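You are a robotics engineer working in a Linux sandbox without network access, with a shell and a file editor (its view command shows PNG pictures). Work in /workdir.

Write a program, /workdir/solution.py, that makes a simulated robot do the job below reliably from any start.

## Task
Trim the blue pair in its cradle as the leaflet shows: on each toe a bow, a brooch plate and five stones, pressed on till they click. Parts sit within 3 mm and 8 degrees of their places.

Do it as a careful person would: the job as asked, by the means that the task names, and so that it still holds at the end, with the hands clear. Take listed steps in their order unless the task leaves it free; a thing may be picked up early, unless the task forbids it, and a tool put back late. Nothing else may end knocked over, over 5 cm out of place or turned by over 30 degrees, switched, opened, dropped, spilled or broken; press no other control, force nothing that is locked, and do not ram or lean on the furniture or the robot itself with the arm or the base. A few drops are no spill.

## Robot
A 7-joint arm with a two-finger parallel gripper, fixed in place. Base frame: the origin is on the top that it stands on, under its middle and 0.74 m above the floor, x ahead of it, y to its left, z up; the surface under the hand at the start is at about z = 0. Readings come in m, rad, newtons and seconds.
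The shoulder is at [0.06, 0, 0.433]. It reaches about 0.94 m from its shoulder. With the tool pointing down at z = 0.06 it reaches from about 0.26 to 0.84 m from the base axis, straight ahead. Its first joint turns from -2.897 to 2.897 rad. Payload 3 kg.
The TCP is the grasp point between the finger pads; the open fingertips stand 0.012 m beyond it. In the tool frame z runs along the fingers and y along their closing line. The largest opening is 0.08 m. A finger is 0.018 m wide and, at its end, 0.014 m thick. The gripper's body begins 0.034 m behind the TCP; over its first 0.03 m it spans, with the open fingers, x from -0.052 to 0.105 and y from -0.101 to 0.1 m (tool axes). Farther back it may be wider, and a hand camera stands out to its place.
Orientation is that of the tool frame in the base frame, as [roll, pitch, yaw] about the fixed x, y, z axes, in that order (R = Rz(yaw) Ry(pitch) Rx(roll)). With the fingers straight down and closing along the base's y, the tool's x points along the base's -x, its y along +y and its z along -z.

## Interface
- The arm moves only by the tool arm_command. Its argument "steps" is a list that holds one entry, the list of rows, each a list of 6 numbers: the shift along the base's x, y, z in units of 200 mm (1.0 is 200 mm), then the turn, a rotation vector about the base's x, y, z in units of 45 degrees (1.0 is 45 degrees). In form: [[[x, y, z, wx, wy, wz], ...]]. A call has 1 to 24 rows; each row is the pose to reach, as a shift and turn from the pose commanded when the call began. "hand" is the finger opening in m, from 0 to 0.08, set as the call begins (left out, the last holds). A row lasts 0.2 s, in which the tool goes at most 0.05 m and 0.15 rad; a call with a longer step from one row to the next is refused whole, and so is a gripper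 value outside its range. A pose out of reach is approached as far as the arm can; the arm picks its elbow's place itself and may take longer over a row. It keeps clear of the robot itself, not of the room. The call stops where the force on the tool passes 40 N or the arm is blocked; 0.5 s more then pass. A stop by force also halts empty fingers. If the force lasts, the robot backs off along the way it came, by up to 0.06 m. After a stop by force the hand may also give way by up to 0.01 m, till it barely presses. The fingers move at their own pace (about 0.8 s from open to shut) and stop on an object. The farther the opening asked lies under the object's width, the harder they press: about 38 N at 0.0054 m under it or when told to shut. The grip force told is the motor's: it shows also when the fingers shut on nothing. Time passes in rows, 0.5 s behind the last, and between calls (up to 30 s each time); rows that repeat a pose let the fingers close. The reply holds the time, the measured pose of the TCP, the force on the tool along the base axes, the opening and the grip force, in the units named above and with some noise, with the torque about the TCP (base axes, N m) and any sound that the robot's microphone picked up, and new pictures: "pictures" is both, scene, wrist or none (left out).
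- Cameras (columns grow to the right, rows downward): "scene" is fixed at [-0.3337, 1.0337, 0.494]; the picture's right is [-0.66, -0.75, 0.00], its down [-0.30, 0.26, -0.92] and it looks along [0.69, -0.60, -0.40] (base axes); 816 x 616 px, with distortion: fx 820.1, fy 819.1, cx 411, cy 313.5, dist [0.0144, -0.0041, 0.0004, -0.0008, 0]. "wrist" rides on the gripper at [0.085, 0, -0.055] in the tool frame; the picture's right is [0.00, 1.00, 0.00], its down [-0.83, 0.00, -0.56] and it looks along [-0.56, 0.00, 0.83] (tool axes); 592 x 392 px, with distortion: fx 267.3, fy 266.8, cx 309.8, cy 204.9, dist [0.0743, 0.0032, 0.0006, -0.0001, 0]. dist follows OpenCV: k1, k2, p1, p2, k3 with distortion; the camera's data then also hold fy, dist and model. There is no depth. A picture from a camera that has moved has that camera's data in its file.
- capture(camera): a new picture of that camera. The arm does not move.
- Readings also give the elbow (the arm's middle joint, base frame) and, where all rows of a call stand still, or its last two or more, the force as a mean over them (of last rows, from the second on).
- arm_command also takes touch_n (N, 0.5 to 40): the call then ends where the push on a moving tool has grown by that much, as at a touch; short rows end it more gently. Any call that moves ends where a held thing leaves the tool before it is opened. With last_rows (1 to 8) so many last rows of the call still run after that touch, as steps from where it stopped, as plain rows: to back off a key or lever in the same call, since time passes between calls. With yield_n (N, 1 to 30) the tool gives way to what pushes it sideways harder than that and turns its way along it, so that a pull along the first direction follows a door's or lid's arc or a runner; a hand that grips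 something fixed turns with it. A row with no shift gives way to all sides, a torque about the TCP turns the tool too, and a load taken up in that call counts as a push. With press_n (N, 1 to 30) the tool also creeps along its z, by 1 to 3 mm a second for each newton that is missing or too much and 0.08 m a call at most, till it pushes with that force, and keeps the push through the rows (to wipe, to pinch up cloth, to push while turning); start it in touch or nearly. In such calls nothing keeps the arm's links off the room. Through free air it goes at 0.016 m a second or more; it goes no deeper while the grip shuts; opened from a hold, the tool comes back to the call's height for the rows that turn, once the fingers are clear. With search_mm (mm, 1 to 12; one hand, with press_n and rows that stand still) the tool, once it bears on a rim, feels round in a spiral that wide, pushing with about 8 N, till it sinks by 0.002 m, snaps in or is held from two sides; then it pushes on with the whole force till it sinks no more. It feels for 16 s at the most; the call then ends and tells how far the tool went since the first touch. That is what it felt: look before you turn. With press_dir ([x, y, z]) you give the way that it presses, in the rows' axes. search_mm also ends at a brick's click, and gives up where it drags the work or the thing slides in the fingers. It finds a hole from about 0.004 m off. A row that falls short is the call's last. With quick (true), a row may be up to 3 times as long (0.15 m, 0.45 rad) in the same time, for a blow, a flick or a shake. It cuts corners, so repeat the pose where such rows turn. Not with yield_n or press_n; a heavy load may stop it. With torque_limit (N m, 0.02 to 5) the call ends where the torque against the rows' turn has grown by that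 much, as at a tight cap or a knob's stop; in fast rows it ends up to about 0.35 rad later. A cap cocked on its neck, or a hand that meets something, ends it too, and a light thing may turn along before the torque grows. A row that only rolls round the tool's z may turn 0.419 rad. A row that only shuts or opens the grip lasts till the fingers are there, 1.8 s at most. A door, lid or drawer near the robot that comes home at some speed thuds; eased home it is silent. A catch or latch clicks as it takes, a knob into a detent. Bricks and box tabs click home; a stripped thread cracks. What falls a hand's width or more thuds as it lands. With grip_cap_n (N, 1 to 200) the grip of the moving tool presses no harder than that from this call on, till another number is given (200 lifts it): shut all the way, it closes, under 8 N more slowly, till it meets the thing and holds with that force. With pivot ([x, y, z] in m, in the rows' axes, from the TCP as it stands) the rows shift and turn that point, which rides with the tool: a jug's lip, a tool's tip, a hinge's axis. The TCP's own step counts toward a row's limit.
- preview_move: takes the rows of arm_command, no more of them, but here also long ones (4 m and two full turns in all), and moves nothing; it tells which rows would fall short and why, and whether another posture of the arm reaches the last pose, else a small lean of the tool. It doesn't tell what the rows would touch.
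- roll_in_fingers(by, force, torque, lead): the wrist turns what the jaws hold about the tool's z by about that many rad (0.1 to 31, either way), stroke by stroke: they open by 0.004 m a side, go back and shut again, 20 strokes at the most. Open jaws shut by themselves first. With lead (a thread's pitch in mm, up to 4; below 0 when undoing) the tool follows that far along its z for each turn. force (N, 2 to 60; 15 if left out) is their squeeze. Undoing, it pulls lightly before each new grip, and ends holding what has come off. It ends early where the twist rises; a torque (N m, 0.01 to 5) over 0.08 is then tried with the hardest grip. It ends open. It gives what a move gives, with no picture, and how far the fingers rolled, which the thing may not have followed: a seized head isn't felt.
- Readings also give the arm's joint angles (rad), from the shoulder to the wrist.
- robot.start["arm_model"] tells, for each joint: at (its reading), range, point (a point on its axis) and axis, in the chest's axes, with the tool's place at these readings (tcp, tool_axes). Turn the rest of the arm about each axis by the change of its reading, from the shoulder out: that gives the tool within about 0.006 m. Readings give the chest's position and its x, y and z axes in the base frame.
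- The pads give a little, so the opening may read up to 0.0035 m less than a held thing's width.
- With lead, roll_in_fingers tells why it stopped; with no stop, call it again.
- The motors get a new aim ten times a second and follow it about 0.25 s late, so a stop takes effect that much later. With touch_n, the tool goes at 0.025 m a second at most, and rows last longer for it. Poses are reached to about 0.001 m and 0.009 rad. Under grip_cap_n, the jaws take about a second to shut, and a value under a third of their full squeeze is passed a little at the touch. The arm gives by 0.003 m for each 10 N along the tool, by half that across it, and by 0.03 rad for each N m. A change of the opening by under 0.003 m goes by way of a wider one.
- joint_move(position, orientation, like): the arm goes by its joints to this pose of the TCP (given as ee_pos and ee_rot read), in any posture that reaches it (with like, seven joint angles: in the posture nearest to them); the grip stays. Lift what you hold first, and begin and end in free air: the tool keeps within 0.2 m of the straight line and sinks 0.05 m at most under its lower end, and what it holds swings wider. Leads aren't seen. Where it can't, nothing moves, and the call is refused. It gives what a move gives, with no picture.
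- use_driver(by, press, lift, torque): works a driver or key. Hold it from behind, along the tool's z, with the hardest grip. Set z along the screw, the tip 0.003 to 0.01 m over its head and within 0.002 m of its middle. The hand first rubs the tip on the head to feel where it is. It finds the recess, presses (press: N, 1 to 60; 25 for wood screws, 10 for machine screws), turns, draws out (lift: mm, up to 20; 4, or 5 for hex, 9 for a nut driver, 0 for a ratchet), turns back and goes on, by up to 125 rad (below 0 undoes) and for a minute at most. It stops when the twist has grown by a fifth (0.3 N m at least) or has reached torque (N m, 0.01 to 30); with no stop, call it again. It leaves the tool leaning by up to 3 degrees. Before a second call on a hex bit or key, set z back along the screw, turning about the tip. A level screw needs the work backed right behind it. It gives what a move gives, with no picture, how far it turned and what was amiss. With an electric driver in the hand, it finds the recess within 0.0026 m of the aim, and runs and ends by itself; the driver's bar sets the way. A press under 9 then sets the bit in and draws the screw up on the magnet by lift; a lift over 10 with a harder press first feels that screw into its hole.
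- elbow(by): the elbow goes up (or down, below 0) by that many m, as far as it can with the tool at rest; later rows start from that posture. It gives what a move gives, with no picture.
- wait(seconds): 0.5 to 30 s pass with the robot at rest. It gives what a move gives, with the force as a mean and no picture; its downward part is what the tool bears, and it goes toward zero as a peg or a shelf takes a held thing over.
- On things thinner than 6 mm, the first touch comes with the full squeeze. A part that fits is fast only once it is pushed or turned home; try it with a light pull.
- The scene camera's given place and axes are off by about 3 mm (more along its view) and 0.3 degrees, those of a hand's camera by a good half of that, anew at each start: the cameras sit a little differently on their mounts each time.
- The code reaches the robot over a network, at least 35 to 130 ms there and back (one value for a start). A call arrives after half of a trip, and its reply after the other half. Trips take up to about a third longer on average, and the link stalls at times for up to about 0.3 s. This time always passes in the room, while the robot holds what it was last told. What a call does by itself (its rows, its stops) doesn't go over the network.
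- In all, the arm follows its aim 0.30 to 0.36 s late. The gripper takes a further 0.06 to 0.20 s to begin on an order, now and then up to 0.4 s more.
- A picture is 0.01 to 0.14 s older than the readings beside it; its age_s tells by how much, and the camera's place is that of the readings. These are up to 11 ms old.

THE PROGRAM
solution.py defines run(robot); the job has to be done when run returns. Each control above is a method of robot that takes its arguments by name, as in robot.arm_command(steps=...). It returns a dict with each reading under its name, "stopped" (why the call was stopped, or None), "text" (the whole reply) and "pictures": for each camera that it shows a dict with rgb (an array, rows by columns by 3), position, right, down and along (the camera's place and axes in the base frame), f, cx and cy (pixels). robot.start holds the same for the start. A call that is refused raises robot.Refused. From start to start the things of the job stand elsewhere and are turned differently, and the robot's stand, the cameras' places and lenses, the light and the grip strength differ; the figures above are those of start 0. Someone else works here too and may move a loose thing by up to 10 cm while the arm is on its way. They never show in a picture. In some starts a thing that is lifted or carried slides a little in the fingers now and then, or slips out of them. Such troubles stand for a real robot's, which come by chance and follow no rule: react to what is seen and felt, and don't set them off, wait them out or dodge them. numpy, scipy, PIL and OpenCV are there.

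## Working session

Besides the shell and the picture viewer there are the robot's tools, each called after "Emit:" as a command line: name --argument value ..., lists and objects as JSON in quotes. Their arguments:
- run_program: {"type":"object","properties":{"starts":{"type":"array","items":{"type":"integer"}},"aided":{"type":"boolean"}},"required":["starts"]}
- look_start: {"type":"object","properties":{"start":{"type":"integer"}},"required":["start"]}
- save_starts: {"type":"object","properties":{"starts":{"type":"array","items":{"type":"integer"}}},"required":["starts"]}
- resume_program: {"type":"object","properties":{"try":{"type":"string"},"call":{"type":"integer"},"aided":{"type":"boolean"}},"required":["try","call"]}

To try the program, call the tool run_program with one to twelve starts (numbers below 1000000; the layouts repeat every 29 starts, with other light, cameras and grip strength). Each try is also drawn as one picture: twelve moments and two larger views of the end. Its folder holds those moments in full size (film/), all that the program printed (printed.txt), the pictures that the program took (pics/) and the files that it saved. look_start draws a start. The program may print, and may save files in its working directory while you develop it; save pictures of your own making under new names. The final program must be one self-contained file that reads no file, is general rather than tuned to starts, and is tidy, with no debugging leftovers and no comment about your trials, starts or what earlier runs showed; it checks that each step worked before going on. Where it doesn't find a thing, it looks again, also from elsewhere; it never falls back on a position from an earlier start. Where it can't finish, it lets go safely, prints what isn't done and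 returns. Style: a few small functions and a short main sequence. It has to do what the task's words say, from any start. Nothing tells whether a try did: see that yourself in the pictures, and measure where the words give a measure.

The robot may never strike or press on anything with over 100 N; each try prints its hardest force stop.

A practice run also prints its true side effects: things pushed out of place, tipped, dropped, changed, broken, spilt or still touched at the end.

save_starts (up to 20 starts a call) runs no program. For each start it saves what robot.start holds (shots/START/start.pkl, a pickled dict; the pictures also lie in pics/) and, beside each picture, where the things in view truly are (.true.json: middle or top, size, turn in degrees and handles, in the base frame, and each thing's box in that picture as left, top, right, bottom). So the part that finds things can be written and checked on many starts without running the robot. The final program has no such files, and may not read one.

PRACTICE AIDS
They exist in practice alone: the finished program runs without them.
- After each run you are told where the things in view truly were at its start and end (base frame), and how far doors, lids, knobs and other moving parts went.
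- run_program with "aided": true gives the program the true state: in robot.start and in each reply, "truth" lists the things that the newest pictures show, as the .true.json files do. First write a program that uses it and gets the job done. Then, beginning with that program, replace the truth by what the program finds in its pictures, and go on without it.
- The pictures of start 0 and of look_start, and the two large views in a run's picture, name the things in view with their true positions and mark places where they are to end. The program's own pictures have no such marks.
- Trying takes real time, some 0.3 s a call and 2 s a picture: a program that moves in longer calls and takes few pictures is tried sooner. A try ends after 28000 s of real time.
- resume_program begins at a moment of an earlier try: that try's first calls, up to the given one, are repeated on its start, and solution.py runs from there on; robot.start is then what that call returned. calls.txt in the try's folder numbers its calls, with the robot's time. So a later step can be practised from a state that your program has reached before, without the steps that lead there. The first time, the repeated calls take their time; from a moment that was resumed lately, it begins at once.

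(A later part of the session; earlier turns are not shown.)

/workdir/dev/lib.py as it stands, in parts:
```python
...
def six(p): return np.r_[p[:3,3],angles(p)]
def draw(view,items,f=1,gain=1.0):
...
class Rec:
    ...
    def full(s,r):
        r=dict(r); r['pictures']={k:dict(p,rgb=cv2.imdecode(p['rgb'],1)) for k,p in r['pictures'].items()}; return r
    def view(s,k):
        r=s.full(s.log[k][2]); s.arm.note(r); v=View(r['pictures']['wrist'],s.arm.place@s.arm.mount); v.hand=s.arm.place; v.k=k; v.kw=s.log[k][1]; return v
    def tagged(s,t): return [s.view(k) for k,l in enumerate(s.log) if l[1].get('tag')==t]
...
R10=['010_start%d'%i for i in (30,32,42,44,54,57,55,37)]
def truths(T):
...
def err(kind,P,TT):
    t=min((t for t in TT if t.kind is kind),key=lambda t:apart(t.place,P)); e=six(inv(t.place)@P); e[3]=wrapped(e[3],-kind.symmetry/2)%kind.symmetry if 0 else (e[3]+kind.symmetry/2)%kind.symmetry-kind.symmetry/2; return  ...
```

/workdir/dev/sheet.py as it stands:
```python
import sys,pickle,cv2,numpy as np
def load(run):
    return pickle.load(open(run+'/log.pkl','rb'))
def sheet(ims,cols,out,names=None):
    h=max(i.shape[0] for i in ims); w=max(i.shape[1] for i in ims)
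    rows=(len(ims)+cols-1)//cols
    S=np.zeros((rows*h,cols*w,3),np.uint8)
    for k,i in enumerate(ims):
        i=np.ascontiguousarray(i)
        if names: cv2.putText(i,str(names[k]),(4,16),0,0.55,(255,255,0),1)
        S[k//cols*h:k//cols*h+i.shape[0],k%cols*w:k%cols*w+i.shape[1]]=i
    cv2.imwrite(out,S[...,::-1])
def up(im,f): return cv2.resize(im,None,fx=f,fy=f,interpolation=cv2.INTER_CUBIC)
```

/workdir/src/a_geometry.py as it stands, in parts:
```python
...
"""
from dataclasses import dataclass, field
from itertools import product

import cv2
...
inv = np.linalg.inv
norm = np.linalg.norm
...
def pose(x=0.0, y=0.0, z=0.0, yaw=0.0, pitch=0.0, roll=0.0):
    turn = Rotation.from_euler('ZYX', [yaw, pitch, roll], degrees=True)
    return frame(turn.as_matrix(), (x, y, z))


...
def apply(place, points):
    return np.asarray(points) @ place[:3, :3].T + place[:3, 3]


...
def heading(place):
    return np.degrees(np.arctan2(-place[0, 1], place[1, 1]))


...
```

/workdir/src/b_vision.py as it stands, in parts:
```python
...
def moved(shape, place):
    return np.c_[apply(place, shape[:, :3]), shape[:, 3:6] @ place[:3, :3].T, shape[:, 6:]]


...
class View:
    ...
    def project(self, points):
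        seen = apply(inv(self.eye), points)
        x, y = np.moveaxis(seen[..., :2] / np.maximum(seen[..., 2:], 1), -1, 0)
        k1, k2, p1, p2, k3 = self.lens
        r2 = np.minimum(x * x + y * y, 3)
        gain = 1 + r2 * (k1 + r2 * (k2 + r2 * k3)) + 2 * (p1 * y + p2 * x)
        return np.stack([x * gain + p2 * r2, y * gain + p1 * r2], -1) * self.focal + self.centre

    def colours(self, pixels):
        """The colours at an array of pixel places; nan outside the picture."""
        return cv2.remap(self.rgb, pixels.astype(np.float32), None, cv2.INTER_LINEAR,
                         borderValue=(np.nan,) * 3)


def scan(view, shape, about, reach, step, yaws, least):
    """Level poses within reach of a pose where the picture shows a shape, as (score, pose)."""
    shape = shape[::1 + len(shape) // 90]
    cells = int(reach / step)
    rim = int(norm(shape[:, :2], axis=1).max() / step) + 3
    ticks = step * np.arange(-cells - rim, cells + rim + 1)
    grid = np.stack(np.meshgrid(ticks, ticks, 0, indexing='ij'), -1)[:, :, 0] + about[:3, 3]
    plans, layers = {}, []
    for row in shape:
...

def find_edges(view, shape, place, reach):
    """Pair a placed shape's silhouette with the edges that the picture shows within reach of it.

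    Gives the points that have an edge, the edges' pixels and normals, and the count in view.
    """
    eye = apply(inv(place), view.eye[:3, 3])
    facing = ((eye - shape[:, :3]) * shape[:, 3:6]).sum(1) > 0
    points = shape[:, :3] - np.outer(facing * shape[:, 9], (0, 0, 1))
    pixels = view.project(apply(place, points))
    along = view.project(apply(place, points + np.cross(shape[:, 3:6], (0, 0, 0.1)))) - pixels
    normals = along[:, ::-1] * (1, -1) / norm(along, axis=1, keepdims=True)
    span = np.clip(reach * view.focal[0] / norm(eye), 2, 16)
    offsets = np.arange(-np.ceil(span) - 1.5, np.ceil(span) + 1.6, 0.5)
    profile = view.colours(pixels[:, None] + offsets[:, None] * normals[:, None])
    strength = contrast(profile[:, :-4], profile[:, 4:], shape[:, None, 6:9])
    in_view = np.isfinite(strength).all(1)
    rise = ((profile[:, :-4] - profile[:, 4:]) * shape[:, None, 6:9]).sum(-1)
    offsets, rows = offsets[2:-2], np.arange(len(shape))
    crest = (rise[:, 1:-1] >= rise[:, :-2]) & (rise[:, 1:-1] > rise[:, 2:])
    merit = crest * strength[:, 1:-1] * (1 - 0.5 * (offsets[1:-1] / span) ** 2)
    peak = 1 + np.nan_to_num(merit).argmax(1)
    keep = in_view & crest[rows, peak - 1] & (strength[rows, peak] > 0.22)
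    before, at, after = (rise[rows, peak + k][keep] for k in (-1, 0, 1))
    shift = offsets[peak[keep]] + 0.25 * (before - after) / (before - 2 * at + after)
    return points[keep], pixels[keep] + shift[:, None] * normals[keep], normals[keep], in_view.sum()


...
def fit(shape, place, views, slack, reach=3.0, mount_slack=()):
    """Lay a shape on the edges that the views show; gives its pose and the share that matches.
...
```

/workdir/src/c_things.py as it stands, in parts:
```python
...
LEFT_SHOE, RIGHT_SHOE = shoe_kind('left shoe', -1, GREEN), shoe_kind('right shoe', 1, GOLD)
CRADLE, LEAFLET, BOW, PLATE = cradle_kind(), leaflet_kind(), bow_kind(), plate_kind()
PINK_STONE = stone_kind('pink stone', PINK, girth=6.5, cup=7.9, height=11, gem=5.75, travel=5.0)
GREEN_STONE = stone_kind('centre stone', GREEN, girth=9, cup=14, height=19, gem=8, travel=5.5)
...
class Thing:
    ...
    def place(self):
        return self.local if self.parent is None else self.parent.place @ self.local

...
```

```bash
cd /workdir && cat src/c_things.py src/d_arm.py src/e_bench.py
```

```text
# ---------------------------------------------------------------- the things of the job

@dataclass(eq=False)
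class Kind:
    """What a sort of thing looks like and takes up, in a frame at the middle of its underside."""
    name: str
    shape: np.ndarray
    solid: list
    symmetry: int = 360     # the turn after which it looks the same
    step: float = 2.0       # grid on which it is looked for
    travel: float = 0.0     # way from meeting its post, pin or socket until it is seated

    def __post_init__(self):
        self.solid = np.array(self.solid)
        self.radius = norm(self.shape[:, :2], axis=1).max()

    @property
    def yaws(self):
        return np.arange(0, self.symmetry, min(10, 1.5 * np.degrees(self.step / self.radius)))


@dataclass(eq=False)
class Stone(Kind):
    girth: float = 0.0      # radius of its cup
    cup: float = 0.0        # height of its cup
    on_side: np.ndarray = None
    on_head: np.ndarray = None


def shoe_kind(name, outward, sticker):
    """The frame lies under the post, with x towards the heel."""
    vamp = [(45, 38), (28, 38), (10, 35), (-10, 28), (-30, 18), (-50, 7.5), (-66, -2.5),
            (-50, -13), (-30, -23), (-10, -32), (10, -36), (28, -37), (42, -35)]
    vamp = [(x, outward * y, 12) for x, y in vamp[::outward]]
    label = [(x, y, z + 0.3 * (x - 141.9)) for x, y, z in arc(141.9, outward * 0.9, 62.5, 11)]
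    shape = np.vstack([outline(rectangle(0, 0, 44.5, 15.5, 21.5), GOLD, 1.5, depth=5),
                       outline(label, sticker, 3), outline(vamp, BLUE, 8, closed=False)])
    solid = [box((-66, -25), (-20, 20), (0, 29)), box((-25, -9), (-32, 32), (0, 39)),
             box((-9, 16), (-37, 37), (0, 44.5)), box((16, 85), (-38, 38), (0, 38)),
             box((85, 123), (-27, 27), (0, 58)), box((123, 182), (-32, 32), (0, 108)),
             box((-3, 3), (-3, 3), (0, 59.5))]
    return Kind(name, shape, solid, step=3.0, travel=18.0)


def bow_kind():
    quarter = [(7.5, 0), (7.5, 8.5), (7, 8.6), (13.6, 30.5), (13.7, 33), (12, 35.4), (9, 36.3)]
    half = quarter + [(-x, y) for x, y in quarter[:0:-1]]
    rim = [(side * x, side * y, 6) for side in (1, -1) for x, y in half]
    solid = [box((-7.5, 7.5), (-9, 9), (0, 6)), box((-11, 11), (-22, 22), (0, 6))]
    solid += [box((-14, 14), sorted((side * 22, side * 37)), (0, 6)) for side in (1, -1)]
    return Kind('bow', outline(rim, WHITE, 2, depth=6), solid, symmetry=180, travel=14.5)


def plate_kind():
    lobe = outline(arc(12, 12, 3, 7.5, -90, 180, 18), GOLD, 2, depth=3, closed=False)
    side = outline([(12, -4.5, 3), (12, 4.5, 3)], GOLD, 2, depth=3, closed=False)
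    shape = np.vstack([moved(np.vstack([lobe, side]), pose(yaw=yaw)) for yaw in range(0, 360, 90)])
    solid = [pillar(x, y, radius, (0, top)) for x, y in PINS for radius, top in ((7.5, 3), (2, 8))]
    return Kind('brooch plate', shape, solid, symmetry=90, step=1.5, travel=8.5)


def stone_kind(name, colour, girth, cup, height, gem, travel):
    """Besides the upright gem's outline it has those of the stone lying and upside down."""
    cup_rim = [(cup / 2, girth), (-cup / 2, girth), (-cup / 2, -girth), (cup / 2, -girth)]
    crown = [(cup / 2, -gem), (height - cup / 2, -0.6 * gem), (height - cup / 2, 0.6 * gem),
             (cup / 2, gem)]
    on_side = np.vstack([outline([(*p, girth) for p in cup_rim], GOLD, girth / 4, closed=False),
                         outline([(*p, girth) for p in crown], colour, girth / 4)])
    return Stone(name, outline(arc(0, 0, cup, gem, 0, 350, 36), colour, gem),
                 [pillar(0, 0, girth, (0, height))], 1, gem / 4, travel, girth, cup, on_side,
                 outline(arc(0, 0, height, girth), GOLD, girth))


def cradle_kind():
    """x points from the toes to the heels, y to the right shoe's side."""
    faces = [outline(rectangle(0, 0, 18, 260, 230), WOOD, 12, depth=18),
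             outline(arc(-113, 92, 18, 11), GOLD, 6), outline(arc(-113, -92, 18, 11), GREEN, 6)]
    faces += [outline(rectangle(97, y, 26, 38, 38), DARK, 6, depth=8) for y in (57.5, -57.5)]
    solid = [box((-130, 130), (-115, 115), (0, 18)), box((78, 116), (-77, 77), (0, 26))]
    solid += [pillar(-87.3, y, 5, (0, 36)) for y in (-85, -26.7, 26.7, 85)]
    return Kind('cradle', np.vstack(faces), solid, step=4.0)


def leaflet_kind():
    """The frame lies at the middle of its foot; it leans back along x by 30 degrees."""
    rim = [(40, 210, 69), (0, 210, 0), (0, -210, 0), (40, -210, 69)]
    sides = [outline(rim[k:k + 2], (-3, 0, 4), 4, closed=False) for k in (0, 2)]
    solid = [box((x, 220), (-212, 212), (0, 1.73 * x + 9)) for x in range(0, 155, 5)]
    return Kind('leaflet', np.vstack(sides + [outline(rim[1:3], WHITE, 15, closed=False)]), solid,
                step=4.0)


PINS = ((12, 12), (-12, 12), (-12, -12), (12, -12))
MAT_TOP = 9.0
MAT = Kind('mat', outline(rectangle(0, 0, MAT_TOP, 380, 975), DARK, 20),
           [box((-190, 190), (-488, 488), (-50, MAT_TOP))], symmetry=180, step=8.0)
RACK = Kind('rack', outline(rectangle(0, 0, 3, 270, 55), WOOD, 6, depth=3),
            [box((-137, 137), (-28, 28), (0, 3)), box((-137, 137), (-11.5, 11.5), (0, 12))],
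            symmetry=180, step=3.0)
LEFT_SHOE, RIGHT_SHOE = shoe_kind('left shoe', -1, GREEN), shoe_kind('right shoe', 1, GOLD)
CRADLE, LEAFLET, BOW, PLATE = cradle_kind(), leaflet_kind(), bow_kind(), plate_kind()
PINK_STONE = stone_kind('pink stone', PINK, girth=6.5, cup=7.9, height=11, gem=5.75, travel=5.0)
GREEN_STONE = stone_kind('centre stone', GREEN, girth=9, cup=14, height=19, gem=8, travel=5.5)
SHOES = (LEFT_SHOE, RIGHT_SHOE)


@dataclass(eq=False)
class Thing:
    """A thing that lies loose, or rides on a parent: the cradle, another part or the arm."""
    kind: Kind
    local: np.ndarray
    parent: object = None

    @property
    def place(self):
        return self.local if self.parent is None else self.parent.place @ self.local

    def seen_at(self, place):
        self.local = place if self.parent is None else inv(self.parent.place) @ place

    def hand_to(self, parent):
        place, self.parent = self.place, parent
        self.seen_at(place)


# ---------------------------------------------------------------- the arm

SHOULDER = np.array([60.0, 0.0, 433.0])
STRETCH = (217.0, 716.0)    # least and greatest distance from the shoulder to the wrist
TWIST = (-142.0, 232.0)     # range of the hand's yaw against the arm's direction
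EASY_TWIST = (-110.0, 200.0)
FINGER = np.vstack([skin([box((-9, 9), (0, 14), (-12, 8))], 4.5),
                    skin([box((-11, 11), (4, 28), (14, 34))], 10)])
BODY = np.vstack([skin([box((-26, 26), (-105, 105), (31, 110)), box((26, 55), (-26, 26), (41, 85)),
                        box((-115, -70), (-26, 26), (45, 90))], 16),
                  skin([pillar(0, 0, 52, (110, 160)), pillar(0, 0, 100, (160, 260))], 35)])


def hand_points(opening):
    finger = FINGER + (0, opening / 2, 0)
    return np.vstack([finger, finger * (1, -1, 1), BODY])


def stretch(hand):
    up = hand[:3, 2]
    flange = hand[:3, 3] + 207 * up - SHOULDER
    outward = flange * (1, 1, 0)
    outward -= up * (outward @ up)
    return norm(flange - 88 * outward / norm(outward))


def polar(hand):
    """Azimuth, radius, height, twist, pitch and roll."""
    x, y, _ = hand[:3, 3] - SHOULDER
    azimuth, (yaw, pitch, roll) = np.degrees(np.arctan2(y, x)), angles(hand)
    return np.array([azimuth, np.hypot(x, y), hand[2, 3], yaw - azimuth, pitch, roll])


def from_polar(azimuth, radius, z, twist, pitch, roll):
    """That pose, drawn in or pushed out as far as the arm's reach asks."""
    outward = np.array([np.cos(np.radians(azimuth)), np.sin(np.radians(azimuth)), 0])
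    hand = pose(*(SHOULDER + radius * outward)[:2], z, azimuth + twist, pitch, roll)
    for _ in range(100):
        short = np.clip(stretch(hand), STRETCH[0] - 1, STRETCH[1] + 1) - stretch(hand)
        if short == 0:
            break
        hand[:3, 3] += 2 * np.sign(short) * outward
    return hand


def sweep(start, end):
    """The rows that lead from one polar pose to another, round the robot."""
    change = end - start
    way = np.hypot(np.radians(change[0]) * max(start[1], end[1]), norm(change[1:3]))
    turn = norm([change[0] + change[3], *change[4:]])
    count = int(max(way / 36, turn / 7.5)) + 1
    return [from_polar(*(start + change * (k + 1) / count)) for k in range(count)]


def straight(start, end, stride=36.0):
    count = int(max(norm(end[:3, 3] - start[:3, 3]) / stride, norm(turn_between(start, end)) / 7.5))
    return [blend(start, end, (k + 1) / (count + 1)) for k in range(count + 1)]


class Arm:
    """The robot's controls in terms of absolute hand poses."""

    def __init__(self, robot):
        self.robot, self.load, self.clicked = robot, None, False
        self.note(robot.start)
        self.aim = self.place
        self.mount = inv(self.place) @ View.given_eye(robot.start['pictures']['wrist'])

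    def note(self, reply):
        tool = Rotation.from_euler('xyz', reply['ee_rot']).as_matrix()
        self.place = frame(tool * (-1, 1, -1), 1000 * np.array(reply['ee_pos']))
        self.width = 1000 * reply['grip_width']
        self.wrist = -np.degrees(reply['joint angles'][6])
        self.clicked |= any(line.startswith('heard') and ('snap' in line or 'click' in line)
                            for line in reply['text'].splitlines())
        self.reply = reply

    def polar(self, hand):
        """Polar pose with the twist by which the wrist gets there."""
        values = polar(hand)
        nearest = wrapped(values[3], self.wrist - 180)
        values[3] = nearest if TWIST[0] < nearest < TWIST[1] else wrapped(nearest, -135)
        return values

    def rows(self, path):
        rows, last = [], np.zeros(3)
        for hand in path:
            turn = turn_between(self.aim, hand)
            last = min(turn, turn * (1 - 360 / max(norm(turn), 1e-6)), key=lambda t: norm(t - last))
            rows.append([*(hand[:3, 3] - self.aim[:3, 3]) / 200, *last / 45])
        return [np.array(rows).tolist()]

    def can_follow(self, path):
        path = path[::-1][::1 + len(path) // 24][::-1]
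        return 'fall short' not in self.robot.preview_move(steps=self.rows(path))['text']

    def follow(self, path, opening=None, picture=False, **options):
        """Go through the poses; False where something ended the motion early."""
        if opening is not None:
            options['hand'] = opening / 1000
        chunks = -(-len(path) // 24)
        for k in range(chunks):
            part = path[k * len(path) // chunks:(k + 1) * len(path) // chunks]
            pictures = 'wrist' if picture and k == chunks - 1 else 'none'
            self.note(self.robot.arm_command(steps=self.rows(part), pictures=pictures, **options))
            ended = bool(self.reply['stopped']) or 'out of reach' in self.reply['text']
            self.aim = self.place if ended or 'press_n' in options else part[-1]
            if ended:
                return False
        return True

    def travel(self, path, opening=None, picture=False):
        """Follow a path through free air and come to rest; gives the wrist's view if asked."""
        if not self.follow(path + [path[-1]] * 2, opening, picture):
            raise Setback(f"the arm was stopped: {self.reply['stopped'] or 'out of reach'}")
        strayed = norm(self.place[:3, 3] - self.aim[:3, 3]) > 2.5
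        self.aim = blend(self.aim, self.place, 1 if strayed else 0.25)
        return View(self.reply['pictures']['wrist'], self.place @ self.mount) if picture else None

    def feel_to(self, goal, force, stride=3.0):
        """Go slowly towards a pose until the hand meets that force; gives the height left."""
        self.follow(straight(self.aim, goal, stride), touch_n=force)
        return self.place[2, 3] - goal[2, 3]

    def rise(self, height):
        return self.follow(straight(self.aim, raised(self.aim, height), 8))

    def grip(self, opening):
        self.follow([self.aim] * 2, opening)


# ---------------------------------------------------------------- moving about the bench

ROOM = Kind('room', MAT.shape, [box((-2000, 2000), (-2000, 2000), (-50, 0)),
                                box((-210, 155), (-125, 220), (0, 102))])
YAWS = range(0, 360, 15)


class Bench:
    """The arm, the things known to be on the table, and collision-free moves among them."""

    def __init__(self, robot):
        self.arm = Arm(robot)
        self.things = [Thing(ROOM, pose())]

    def all(self, *kinds):
        return [thing for thing in self.things if thing.kind in kinds]

    def gauge(self, ignored=None):
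        """A function that tells how far points keep from everything not carried, up to 40 mm."""
        solids = []
        for thing in self.things:
            if thing is not ignored and thing.parent is not self.arm:
                boxes = thing.kind.solid
                half = boxes[:, 3:6] + boxes[:, 6:] + 40
                solids.append((inv(thing.place), boxes, (boxes[:, :3] - half).min(0),
                               (boxes[:, :3] + half).max(0)))

        def clearance(points):
            gap, middle = 40.0, points.mean(0)
            radius = norm(points - middle, axis=1).max()
            for into, boxes, low, high in solids:
                centre = apply(into, middle)
                if norm(centre - np.clip(centre, low, high)) < radius:
                    local = apply(into, points)
                    local = local[((local > low) & (local < high)).all(1)]
                    gap = distance_to(boxes, local).min(initial=gap)
            return gap
        return clearance

    def moving_points(self, opening=None):
        """The hand and its load, in the hand's frame."""
        points, load = hand_points(max(opening or 0, self.arm.width)), self.arm.load
        if load is None:
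            return points
        return np.vstack([points, apply(load.local, skin(load.kind.solid, load.kind.radius / 6))])

    def route(self, goal, opening=None):
        """Rows that go up as far as needed, across, and down to a pose."""
        start, end = self.arm.polar(self.arm.aim), self.arm.polar(goal)
        points, clearance = self.moving_points(opening), self.gauge()
        margin = np.clip(0.2 * apart(self.arm.aim, goal) + 0.1 * abs(end[3] - start[3]), 6, 35)
        over_start, over_end = start.copy(), end.copy()
        for lift in (0, 12, 25, 40, 60, 80, 105, 130, 160, 200):
            over_start[2] = over_end[2] = max(start[2], end[2]) + lift
            across = sweep(over_start, over_end)
            path = [from_polar(*over_start)] + across
            checks = path + [blend(a, b, 0.5) for a, b in zip(path, across)]
            if all(clearance(apply(hand, points)) > margin for hand in checks):
                break
        up = sweep(start, over_start) if over_start[2] > start[2] + 1 else []
        down = sweep(over_end, end) if over_end[2] > end[2] + 1 else []
        return up + up[-1:] + across + across[-1:] * bool(down) + down

    def go(self, goal, opening=None, picture=False):
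        return self.arm.travel(self.route(goal, opening), opening, picture)

    def choose(self, options, points, least, ample, ignored=None):
        """The best of some (cost, hand pose) that the arm can take; None if there is none.

        The points must keep the least clearance, and should keep an ample one sideways.
        """
        arm, clearance, ranked, fit_for_use = self.arm, self.gauge(ignored), [], []
        for cost, hand in options:
            if STRETCH[0] <= stretch(hand) <= STRETCH[1]:
                twist = arm.polar(hand)[3]
                strain = abs(twist - np.clip(twist, *EASY_TWIST))
                ranked.append((cost + abs(twist - arm.wrist) / 120 + strain / 8, strain, hand))
        ranked.sort(key=lambda option: option[0])
        while ranked or fit_for_use:
            if ranked and (not fit_for_use or ranked[0][0] < fit_for_use[0][0]):
                cost, strain, hand = ranked.pop(0)
                if clearance(apply(hand, points)) >= least:
                    tight = max(0, ample - clearance(apply(raised(hand, ample), points)))
                    fit_for_use.append((cost + 12 * (tight / ample) ** 2, strain, hand))
                    fit_for_use.sort(key=lambda option: option[0])
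            else:
                _, strain, hand = fit_for_use.pop(0)
                if (strain == 0 and tilt(hand) < 3) or arm.can_follow(self.route(hand)):
                    return hand
        return None

    def look(self, point, height, slant, yaw=None, leans=(0, 15, 30), opening=None):
        """The wrist's view of a point from a height above it, a slant off the vertical."""
        options = []
        for turn, lean, extra in product(YAWS, leans, (1, 1.25, 1.6, 2.2)):
            hand = pose(yaw=(yaw or 0) + turn, pitch=lean)
            back = -np.tan(np.radians(slant)) * pose(yaw=(yaw or 0) + turn)[:3, 0]
            eye = point + extra * height * (back + (0, 0, 1))
            hand[:3, 3] = eye - hand[:3, :3] @ self.arm.mount[:3, 3]
            astray = 0 if yaw is None else abs(wrapped(turn)) / 15
            options.append((astray + abs(lean - leans[0]) / 8 + 10 * (extra - 1), hand))
        hand = self.choose(options, self.moving_points(opening), least=8, ample=15)
        if hand is None:
            raise Setback('there is no place to look from')
        return self.go(hand, opening, picture=True)
```

```bash
cd /workdir && cat dev/lib.py dev/log.py dev/e8.py dev/t4.py dev/t1.py; ls runs; ls v | head -80
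```

```text
import sys,glob,pickle,json,time
sys.path.insert(0,'/workdir/dev')
from sheet import sheet,up,load
exec(''.join(open(f).read() for f in sorted(glob.glob('/workdir/src/[a-z]_*.py'))))
np.set_printoptions(precision=1,suppress=True,linewidth=200)
def six(p): return np.r_[p[:3,3],angles(p)]
def draw(view,items,f=1,gain=1.0):
    im=np.ascontiguousarray(np.clip(up(view.rgb,f)*gain,0,255).astype(np.uint8))
    for shape,place in items:
        eye = apply(inv(place), view.eye[:3, 3])
        facing = ((eye - shape[:, :3]) * shape[:, 3:6]).sum(1) > 0
        points = shape[:, :3] - np.outer(facing * shape[:, 9], (0, 0, 1))
        for u in (view.project(apply(place,points))+0.5)*f-0.5:
            if abs(u).max()<5000: cv2.circle(im,(int(u[0]*16),int(u[1]*16)),16,(0,255,255),-1,cv2.LINE_AA,4)
    return im
def table_frame(i):
    T=json.load(open(f'/workdir/shots/{i%29}/pics/000_scene.true.json'))['things']
    b=[1000*np.array(t['centre']) for t in T if 'bow' in t['name']]; p=[1000*np.array(t['centre']) for t in T if 'plate' in t['name']]
    u=p[1]-b[0]; a=45*round(np.degrees(np.arctan2(u[1],u[0]))/45); F=pose(yaw=a)
    o=inv(F)@np.r_[b[0],1]; return F@pose(0,50*round((o[1]-580)/50)),T
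class Rec:
    def __init__(s,run):
        s.log=pickle.load(open(f'/workdir/runs/{run}/tap.pkl','rb')); s.start=s.full(s.log[0][2]); s.arm=Arm(s); s.truth=s.start.get('truth')
    def full(s,r):
        r=dict(r); r['pictures']={k:dict(p,rgb=cv2.imdecode(p['rgb'],1)) for k,p in r['pictures'].items()}; return r
    def view(s,k):
        r=s.full(s.log[k][2]); s.arm.note(r); v=View(r['pictures']['wrist'],s.arm.place@s.arm.mount); v.hand=s.arm.place; v.k=k; v.kw=s.log[k][1]; return v
    def tagged(s,t): return [s.view(k) for k,l in enumerate(s.log) if l[1].get('tag')==t]
    def shots(s): return [k for k,l in enumerate(s.log) if k and 'wrist' in l[2]['pictures']]
R10=['010_start%d'%i for i in (30,32,42,44,54,57,55,37)]
def truths(T):
    out=[]
    for t in T:
        c = 1000*np.array(t['centre']); z = 1000*t['foot_top_z'][0]
        if 'cradle' in t['name']: out.append(Thing(CRADLE, pose(c[0], c[1], 9, t['yaw']+90)))
        elif 'shoe' in t['name']: out.append(Thing(LEFT_SHOE if 'left' in t['name'] else RIGHT_SHOE, pose(c[0], c[1], z, t['yaw']-90) @ pose(-56)))
        elif 'bow' in t['name']: out.append(Thing(BOW, pose(c[0], c[1], z, t['yaw']+90)))
        elif 'plate' in t['name']: out.append(Thing(PLATE, pose(c[0], c[1], z, t['yaw'])))
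        else: out.append(Thing(PINK_STONE if 'pink' in t['name'] else GREEN_STONE, pose(c[0], c[1], z)))
    return out
def err(kind,P,TT):
    t=min((t for t in TT if t.kind is kind),key=lambda t:apart(t.place,P)); e=six(inv(t.place)@P); e[3]=wrapped(e[3],-kind.symmetry/2)%kind.symmetry if 0 else (e[3]+kind.symmetry/2)%kind.symmetry-kind.symmetry/2; return e


import pickle as _pk, sys as _sys, time as _time
class _Tap:
    def __init__(s, robot):
        s._r = robot; s.start = robot.start; s.Refused = robot.Refused; s.log = [('start', {}, s._slim(robot.start))]; s.n = 0
    @staticmethod
    def _slim(r):
        r = dict(r); P = r.get('pictures') or {}
        r['pictures'] = {k: dict(p, rgb=cv2.imencode('.png', p['rgb'])[1]) for k, p in P.items()}
        return r
    def __getattr__(s, name):
        def call(**kw):
            r = getattr(s._r, name)(**kw); s.log.append((name, kw, s._slim(r))); return r
        return call
_run = run
def run(robot):
    tap = _Tap(robot)
    try: _run(tap)
    finally:
        _pk.dump(tap.log, open('tap.pkl', 'wb')); print('cpu', round(_time.process_time()))
def run(robot):
    b = Bench(robot); arm = b.arm
    v = View(robot.start['pictures']['scene'])
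    P = scan(v, MAT.shape, pose(350, 100), 450, MAT.step, MAT.yaws, 0.2)[0][1]
    if P[:2, 0] @ P[:2, 3] < 0: P = P @ pose(yaw=180)
    def tag(n): robot.log[-1][1]['tag'] = n
    b.look(P[:3, 3], 600, 5, heading(P), leans=(30, 15)); tag('over')
    T = robot.start['truth']
    bw = [1000*np.array(t['centre']) for t in T if 'bow' in t['name']]; pl = [1000*np.array(t['centre']) for t in T if 'plate' in t['name']]
    u = pl[1]-bw[0]; F = pose(yaw=45*round(np.degrees(np.arctan2(u[1], u[0]))/45)); o = inv(F) @ np.r_[bw[0], 1]; F = F @ pose(0, 50*round((o[1]-580)/50))
    M = F @ pose(345, 230)
    b.things += [Thing(MAT, M), Thing(LEAFLET, F @ pose(545, 440)), Thing(RACK, F @ pose(340, 580, 9))]
    for t in T:
        c = 1000*np.array(t['centre']); z = 1000*t['foot_top_z'][0]
        if 'cradle' in t['name']: b.things.append(Thing(CRADLE, pose(c[0], c[1], 9, t['yaw']+90)))
        elif 'shoe' in t['name']: b.things.append(Thing(LEFT_SHOE if 'left' in t['name'] else RIGHT_SHOE, pose(c[0], c[1], 9, t['yaw']-90) @ pose(-56)))
        elif 'bow' in t['name']: b.things.append(Thing(BOW, pose(c[0], c[1], z, t['yaw']+90)))
        elif 'plate' in t['name']: b.things.append(Thing(PLATE, pose(c[0], c[1], z, t['yaw'])))
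        else: b.things.append(Thing(PINK_STONE if 'pink' in t['name'] else GREEN_STONE, pose(c[0], c[1], z)))
    for x, y in ((0, 330), (-220, 330), (-190, 60), (20, 30), (0, -280)):
        b.look(apply(M, (x, y, 9)), 290, 25, leans=(10, 25)); tag('station')
    c = b.all(CRADLE)[0]
    az = polar(c.place)[0]
    for tw in (-90, 0, 90, 180):
        b.look(c.place[:3, 3] + (0, 0, 18), 190, 30, az + tw); tag('cradle')
    for s in b.all(*SHOES):
        for sl in (22, 40):
            b.look(apply(s.place, (60, 0, 45)), 150, sl, heading(s.place)); tag(s.kind.name)
    st = b.all(PINK_STONE, GREEN_STONE); st.sort(key=lambda t: (t.place[2, 3] > 5, -abs(polar(t.place)[1] - 520)))
    for t in st[:3] + b.all(GREEN_STONE)[:1] + b.all(BOW)[1:] + b.all(PLATE)[1:]:
        for sl in (12, 35):
            try: b.look(t.place[:3, 3] + (2, -1, 8), 90, sl); tag(t.kind.name); robot.log[-1][1]['at'] = t.place
            except Setback as e: print(e, t.kind.name, t.place[:3, 3])
from lib import *
ims=[]
for n in R10:
    r=Rec(n); F,_=table_frame(int(n.split('start')[1])); TT=truths(r.truth)+[Thing(MAT,F@pose(345,230)),Thing(LEAFLET,F@pose(545,440)),Thing(RACK,F@pose(340,580,9))]
    v=r.tagged('over')[0]; out=[]; it=[]; t0=time.time()
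    for kind,z in ((MAT,0),(LEAFLET,0),(CRADLE,9),(RACK,9),(LEFT_SHOE,9),(RIGHT_SHOE,9),(BOW,21),(PLATE,21)):
        t=time.time()
        m=scan(v,kind.shape,F@pose(345,230,z),250 if kind is MAT else 500,max(kind.step,3),[heading(F)] if kind is LEAFLET else kind.yaws,0.2)
        if not m: out.append(kind.name+' none'); continue
        P,q=fit(kind.shape,m[0][1],[v],(10,10,0,3),2*kind.step); it.append((kind.shape,P))
        out.append(f"{kind.name[:5]} {'/'.join('%d'%(100*a[0]) for a in m[:3])} q{int(100*q)} {err(kind,P,TT)[[0,1,3]].round(0).astype(int)}")
    print(n[-2:],' '.join(out),round(time.time()-t0))
    if len(ims)<2: ims.append(draw(v,it,1.6))
sheet(ims,2,'v/a.png')
from lib import *
ims=[]
for i in range(29):
    F,T=table_frame(i); v=View(pickle.load(open(f'shots/{i}/start.pkl','rb'))['pictures']['scene']); t=time.time()
    m=scan(v,MAT.shape,pose(350,100),450,MAT.step,MAT.yaws,0.2)
    P,q=fit(MAT.shape,m[0][1],[v],(20,20,0,3),12)
    if P[:2,0]@P[:2,3]<0: P=P@pose(yaw=180)
    l=scan(v,LEAFLET.shape,P@pose(205),400,LEAFLET.step,[heading(P)],0.2)
    L,ql=fit(LEAFLET.shape,l[0][1],[v],(20,20,0,0),8)
    print(i,np.round([a[0] for a in m[:2]],2).tolist(),six(inv(F)@P)[[0,1,3]],round(q,2),'|',[round(float(a[0]),2) for a in l[:3]],six(inv(F)@L)[[0,1,3]],round(ql,2),round(time.time()-t,1))
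    if i in (0,9,14,25): ims.append(draw(v,[(MAT.shape,P),(LEAFLET.shape,L)]))
sheet(ims,2,'v/a.png')
003_start7
004_start7
005_start22
005_start36
005_start7
006_start22
007_start22
008_start1
008_start13
009_start7
010_start30
010_start32
010_start37
010_start42
010_start44
010_start54
010_start55
010_start57
011_start42
a.png
b.png
g0.png
g1.png
g2.png
g3.png
g4.png
```

View /workdir/start0/pics/000_scene.png

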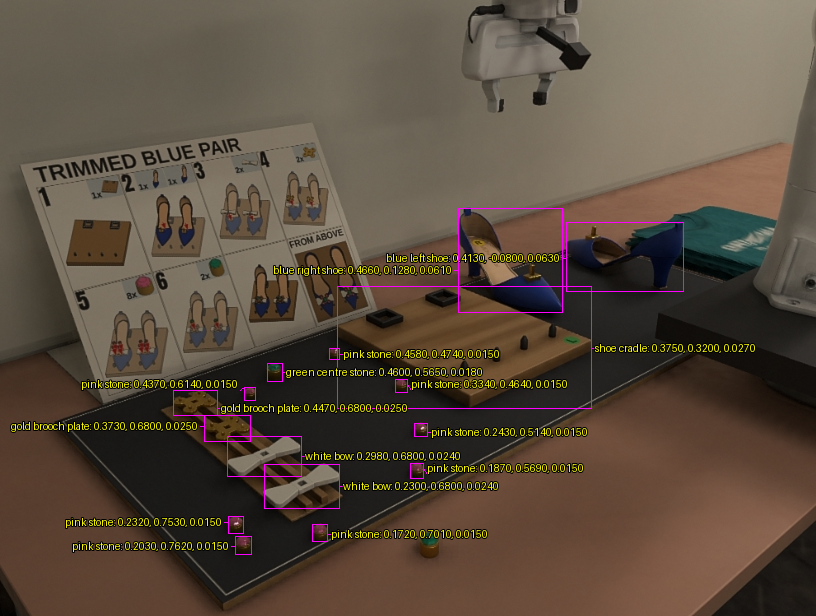

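```bash
cd /workdir && cat dev/sheet.py && cat > dev/t5.py <<'E'
from lib import *
ims=[]
for n in R10[:6]:
    r=Rec(n); v=r.tagged('over')[0]; ims.append(draw(v,[],1))
sheet(ims,3,'v/a.png')
r=Rec(R10[0]); sheet([draw(v,[],1) for v in r.tagged('station')],3,'v/b.png')
E
python3 dev/t5.py
```

```text
import sys,pickle,cv2,numpy as np
def load(run):
    return pickle.load(open(run+'/log.pkl','rb'))
def sheet(ims,cols,out,names=None):
    h=max(i.shape[0] for i in ims); w=max(i.shape[1] for i in ims)
    rows=(len(ims)+cols-1)//cols
    S=np.zeros((rows*h,cols*w,3),np.uint8)
    for k,i in enumerate(ims):
        i=np.ascontiguousarray(i)
        if names: cv2.putText(i,str(names[k]),(4,16),0,0.55,(255,255,0),1)
        S[k//cols*h:k//cols*h+i.shape[0],k%cols*w:k%cols*w+i.shape[1]]=i
    cv2.imwrite(out,S[...,::-1])
def up(im,f): return cv2.resize(im,None,fx=f,fy=f,interpolation=cv2.INTER_CUBIC)
```

View /workdir/v/a.png

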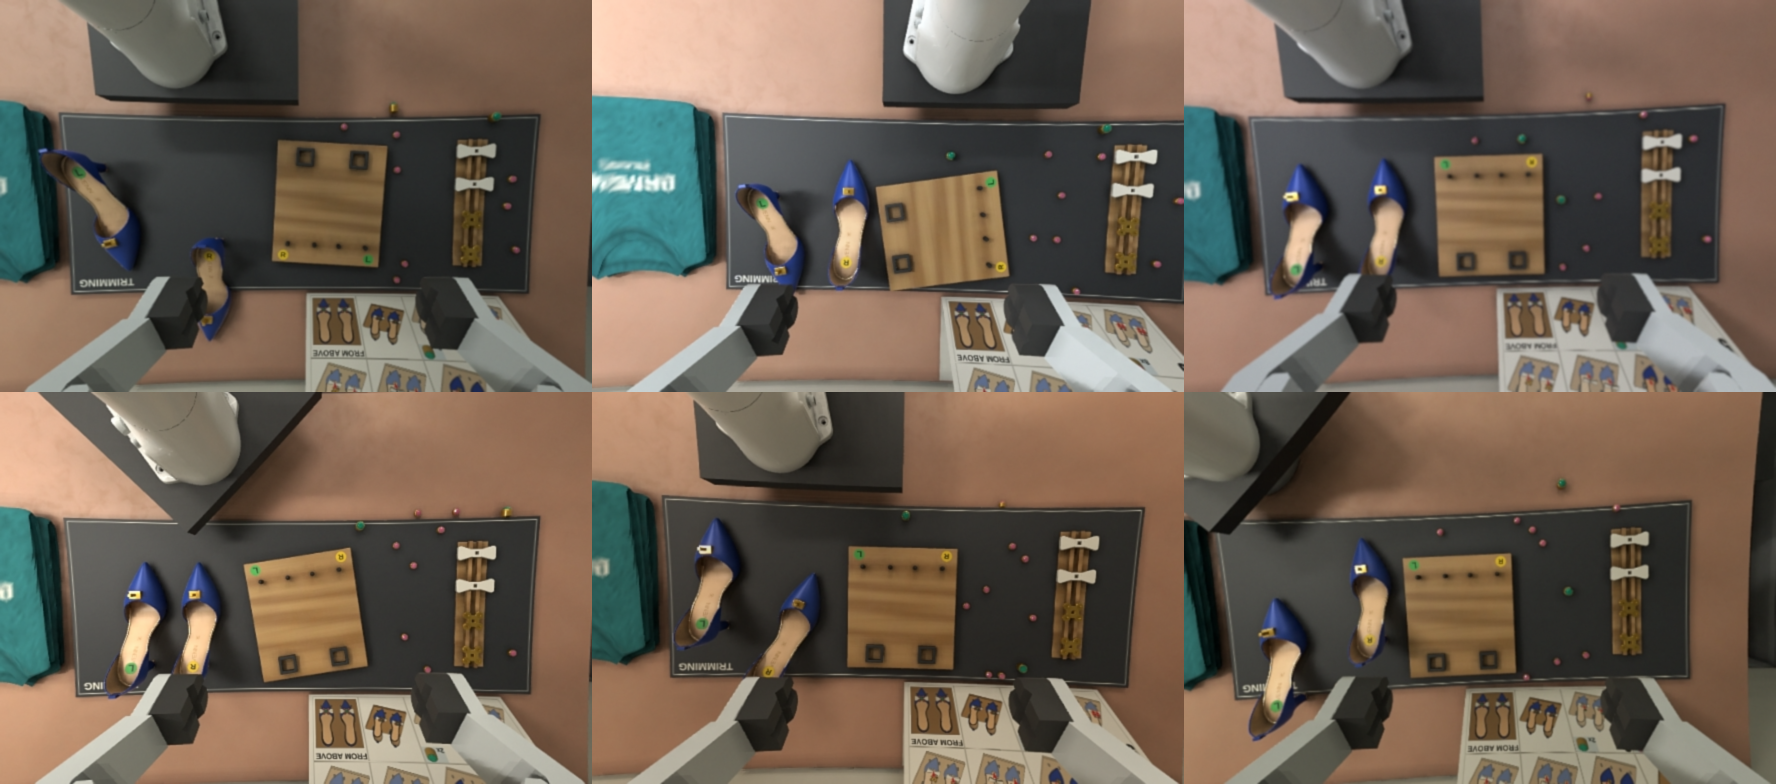

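View /workdir/v/b.png

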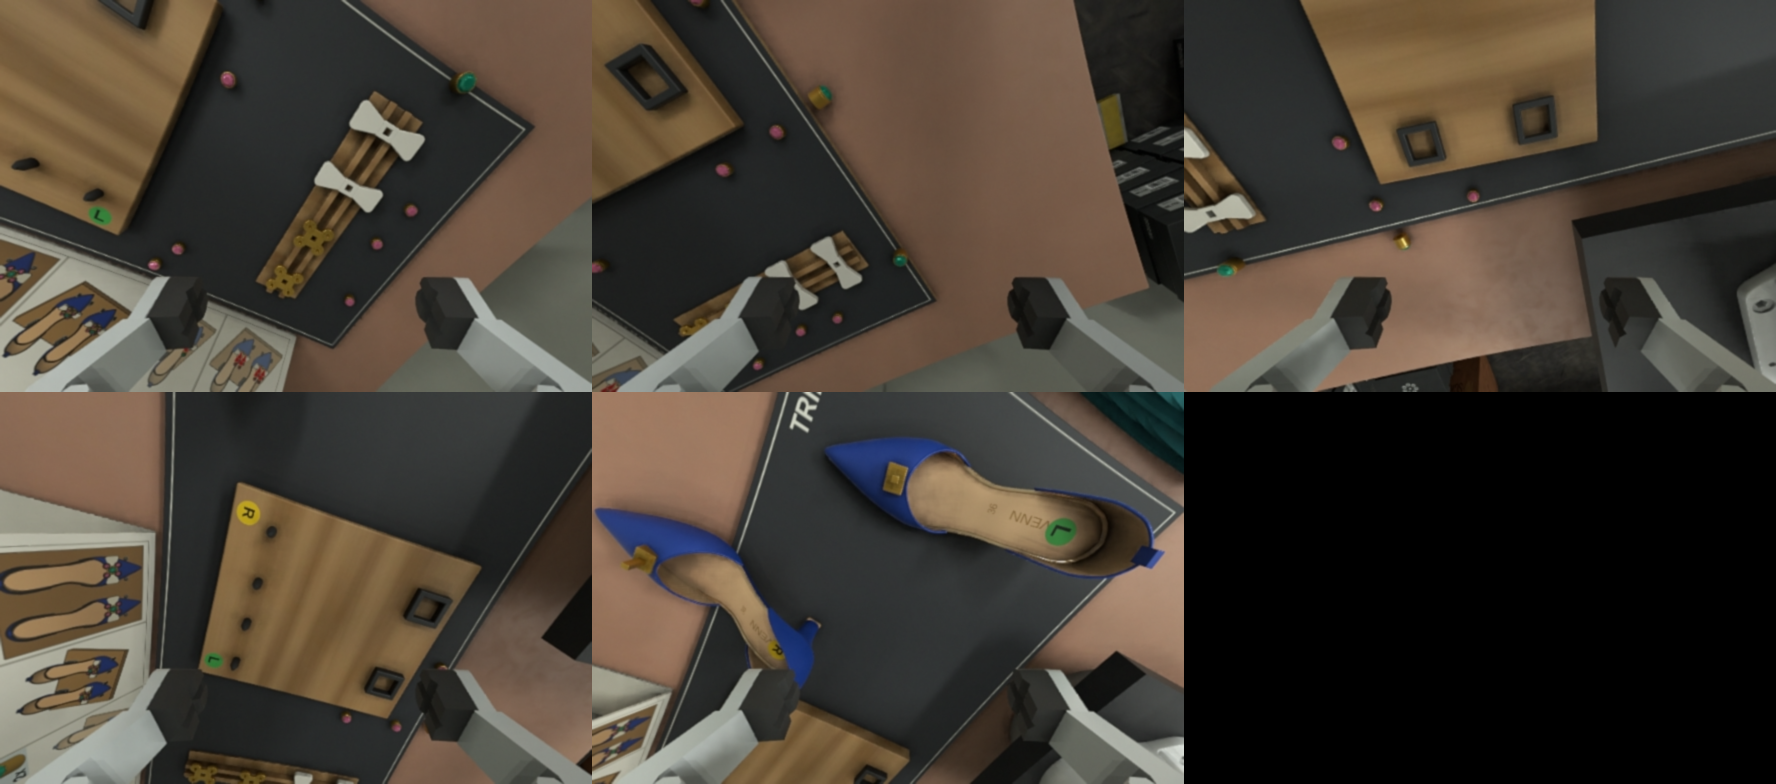

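```bash
cd /workdir && python3 - <<'E'
s=open('src/b_vision.py').read()
a=s.index('def scan('); b=s.index('def find_edges')
new='''def plan_grid(about, reach, step):
    """Points of a level grid that reaches so far along a pose's x and y."""
    ticks = [step * np.arange(-(size // step), size // step + 1) for size in reach]
    return apply(about, np.stack(np.meshgrid(*ticks, 0, indexing='ij'), -1)[:, :, 0])


def peaks(score, spacing, least):
    """The cells of a score's local maxima, best first."""
    cells = np.argwhere((score == ndimage.maximum_filter(score, spacing)) & (score > least))
    return sorted(map(tuple, cells), key=lambda cell: -score[cell])


def scan(view, shape, about, reach, step, yaws, least):
    """Level poses within reach of a pose where the picture shows a shape, as (score, pose)."""
    shape = shape[::1 + len(shape) // 90]
    rim = int(norm(shape[:, :2], axis=1).max() / step) + 3
    grid = plan_grid(about, np.add(reach, (rim + 0.01) * step), step)
    rows, columns = np.subtract(grid.shape[:2], 2 * rim)

    @cache
    def layer(level, colour):
        rgb = view.colours(view.project(grid + (0, 0, level * step)))
        rgb = (rgb[:-1, :-1] + rgb[1:, :-1] + rgb[:-1, 1:] + rgb[1:, 1:]) / 4
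        return np.stack([rgb @ np.float32(colour), rgb.mean(-1) + 10])

    @cache
    def edges(level, colour, across):
        inside = layer(level, colour)
        outside = np.roll(inside, across, (1, 2))
        return np.nan_to_num(np.clip((inside[0] - outside[0]) / (inside[1] + outside[1]), -1, 1))

    layers = [(round(row[2] / step), tuple(row[6:9])) for row in shape]
    best, best_yaw = np.full((rows, columns), -1.0), np.zeros((rows, columns))
    for yaw in yaws:
        turned = moved(shape, pose(yaw=yaw))
        inner, outer = (np.floor(turned[:, :2] / step + side * turned[:, 3:5]).astype(int) + rim
                        for side in (-1.4, 1.4))
        score = np.zeros((rows, columns), np.float32)
        for key, (i, j), across in zip(layers, inner.tolist(), (inner - outer).tolist()):
            score += edges(*key, tuple(across))[i:i + rows, j:j + columns]
        best_yaw[score > best] = yaw
        best = np.maximum(best, score)
    best /= len(shape)
    return [(best[i, j], pose(*grid[i + rim, j + rim], heading(about) + best_yaw[i, j]))
            for i, j in peaks(best, rim, least)]


'''
open('src/b_vision.py','w').write(s[:a]+new+s[b:])
s=open('src/a_geometry.py').read()
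s=s.replace("from dataclasses import dataclass, field\n","from dataclasses import dataclass\nfrom functools import cache\n")
open('src/a_geometry.py','w').write(s)
E
python3 --version
cat >> dev/lib.py <<'E'
def calib(r,verbose=False):
    TT=truths(r.truth); c=[t for t in TT if t.kind is CRADLE][0]
    vs=r.tagged('cradle'); m0=r.arm.mount
    P,q=fit(CRADLE.shape,c.place@pose(2,-2,0,0.5),vs,(5,5,1,2),6,mount_slack=(3,3,3,0.3,0.3,0.3))
    P,q=fit(CRADLE.shape,P,vs,(5,5,1,2),2,mount_slack=(3,3,3,0.3,0.3,0.3))
    r.arm.mount=inv(vs[-1].hand)@vs[-1].eye
    if verbose: print('calib',six(inv(m0)@r.arm.mount).round(2).tolist(),'cradle err',err(CRADLE,P,TT).round(2).tolist(),round(q,2))
    return TT
E
cat > dev/t6.py <<'E'
from lib import *
for n in R10:
    r=Rec(n); t=time.time(); TT=calib(r,True)
    out=[]
    for kind in (LEFT_SHOE,RIGHT_SHOE,BOW,PLATE,PINK_STONE,GREEN_STONE):
        vs=r.tagged(kind.name)
        for k in range(0,len(vs)-1,2):
            at=vs[k].kw.get('at')
            if at is None: at=[t for t in TT if t.kind is kind][0].place
            P,q=fit(kind.shape,at@pose(1,-1,1,1),vs[k:k+2],(4,4,4,4 if kind.symmetry>1 else 0),4)
            out.append(f"{kind.name[:4]} {np.round(err(kind,P,TT)[:4],1).tolist()} q{int(100*q)}")
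    print('   ',n[-2:],' '.join(out))
E
python3 dev/t6.py
```

```text
Python 3.13.15
calib [-1.97, 2.51, 0.73, 0.09, 0.13, -0.01] cradle err [0.22, 0.17, -0.16, -0.46, 0.0, 0.0] 0.75
    30 left [-0.1, -0.0, 0.3, -0.6] q64 righ [-0.3, 0.3, 4.7, 0.9] q46 bow [-0.4, -0.1, 1.8, -0.2] q98 broo [-0.1, -0.2, 1.1, -0.5] q73 pink [0.3, -0.3, 1.7, 0.0] q100 pink [0.2, -0.2, 1.5, 0.0] q100 cent [-0.7, -0.3, 2.5, 0.0] q23 cent [-1.4, -0.9, 1.1, 0.0] q29
calib [1.67, 1.38, -0.57, -0.03, 0.04, 0.26] cradle err [-0.08, -0.13, -0.08, 0.19, 0.0, 0.0] 0.66
    32 left [0.1, -0.5, 0.3, -0.2] q65 righ [0.2, -0.1, -0.0, 0.1] q69 bow [0.2, -0.1, 1.7, 0.0] q86 broo [-0.3, 0.6, 0.7, 0.0] q75 pink [0.1, 0.5, 1.2, 0.0] q100 pink [0.4, 0.0, 1.6, 0.0] q100 cent [0.3, 0.7, 0.6, 0.0] q70 cent [0.4, 0.6, 1.0, 0.0] q73
calib [0.02, 3.05, -2.86, 0.11, 0.01, 0.2] cradle err [-0.06, 0.04, -0.44, 0.18, 0.0, 0.0] 0.78
    42 left [-0.8, -0.4, -0.1, 0.2] q76 righ [0.1, 0.0, -0.4, 0.0] q77 pink [1.0, -0.3, 5.3, 0.0] q20 pink [0.1, 0.1, 0.5, 0.0] q98
calib [-0.16, 1.52, -1.42, 0.18, 0.23, 0.16] cradle err [-0.17, 0.38, -0.06, -0.25, 0.0, 0.0] 0.74
    44 left [-0.2, 0.2, 0.4, -0.0] q73 righ [-0.4, 0.8, 0.5, -0.0] q76 bow [-0.5, 0.2, 1.8, -0.1] q89 broo [-0.5, 0.2, 1.3, -0.1] q81 pink [-0.2, 0.2, 1.6, 0.0] q100 pink [0.6, -0.1, 1.4, 0.0] q100 pink [0.4, -0.3, 1.5, 0.0] q100 cent [0.3, -0.7, 0.6, 0.0] q76
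calib [-1.01, 0.63, 1.54, -0.09, -0.03, 0.08] cradle err [-0.28, 0.1, 0.03, 0.06, 0.0, 0.0] 0.74
    54 left [-1.0, 0.6, 0.5, -0.6] q80 righ [-1.2, -0.5, 0.9, 0.2] q82 bow [-0.5, -0.5, 1.9, -0.3] q90 broo [-0.1, -0.5, 1.2, 0.1] q73 pink [-0.1, -0.3, -2.2, 0.0] q48 pink [-0.2, 0.2, 1.2, 0.0] q100 cent [-0.4, -0.0, 1.5, 0.0] q61 cent [-0.5, 0.1, 1.1, 0.0] q65
calib [-0.95, -1.54, -0.57, -0.07, -0.01, -0.02] cradle err [0.35, -0.21, -0.11, 0.05, 0.0, 0.0] 0.76
    57 left [-0.3, -1.2, 0.1, 0.5] q75 righ [-0.7, 0.0, 0.1, -0.3] q74 bow [0.6, -0.3, 1.6, 0.1] q97 broo [0.1, -0.3, 0.5, 0.1] q78 pink [0.0, -0.8, 2.0, 0.0] q100 pink [-0.6, -0.3, 1.1, 0.0] q98 cent [-0.1, 0.1, 0.9, 0.0] q69 cent [-0.5, 0.2, 0.5, 0.0] q70
calib [-0.44, 0.76, -3.11, 0.02, -0.08, 0.08] cradle err [0.31, 0.28, -0.31, -0.22, 0.0, 0.0] 0.76
    55 left [-0.7, 1.0, 0.2, -0.6] q77 righ [-0.7, 1.0, -0.1, -0.7] q69 bow [-0.6, -1.2, 2.1, -0.2] q88 broo [0.4, 0.1, 0.3, -0.2] q81 pink [0.4, 0.1, 2.0, 0.0] q94 pink [-0.1, -0.6, 0.3, 0.0] q100 pink [-0.5, -0.4, 1.4, 0.0] q100 cent [0.2, 0.3, 0.2, 0.0] q65
calib [0.65, 0.84, -2.68, 0.16, 0.18, 0.0] cradle err [-0.03, -0.1, -0.19, -0.37, 0.0, 0.0] 0.72
    37 left [0.1, -0.0, -0.0, -0.7] q74 righ [-0.9, 0.1, -0.2, -0.3] q77 bow [-0.6, -0.0, 1.4, -0.1] q92 broo [-0.0, -0.2, 0.4, -0.3] q76 pink [-0.4, 0.4, 1.2, 0.0] q100 pink [-0.0, -0.1, 0.4, 0.0] q100 pink [-0.3, 0.0, 0.8, 0.0] q100 cent [-0.1, -0.3, 0.4, 0.0] q69
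```

```bash
cd /workdir && cat >> dev/lib.py <<'E'
def crop(v,items,at,half=45,f=4,gain=1.3):
    im=draw(v,items,f,gain); u=(v.project(np.asarray(at)[None])[0]*f).astype(int)
    im=cv2.copyMakeBorder(im,*(half*f,)*4,cv2.BORDER_CONSTANT); u=np.clip(u,0,np.array(v.rgb.shape[1::-1])*f-1)
    return im[u[1]:u[1]+2*half*f,u[0]:u[0]+2*half*f]
E
cat > dev/t7.py <<'E'
from lib import *
ims=[]
for n in (R10[0],R10[2],R10[4],R10[3]):
    r=Rec(n); TT=calib(r)
    for kind in (PINK_STONE,GREEN_STONE):
        vs=r.tagged(kind.name)
        for k in range(0,len(vs)-1,2):
            at=vs[k].kw.get('at')
            P,q=fit(kind.shape,at,vs[k:k+2],(4,4,0,0),4)
            ims+=[crop(v,[(kind.shape[::3],P)],at[:3,3]+(0,0,8),36,3) for v in vs[k:k+2]]
sheet(ims,8,'v/a.png')
E
python3 dev/t7.py
```

```text
(no output)
```

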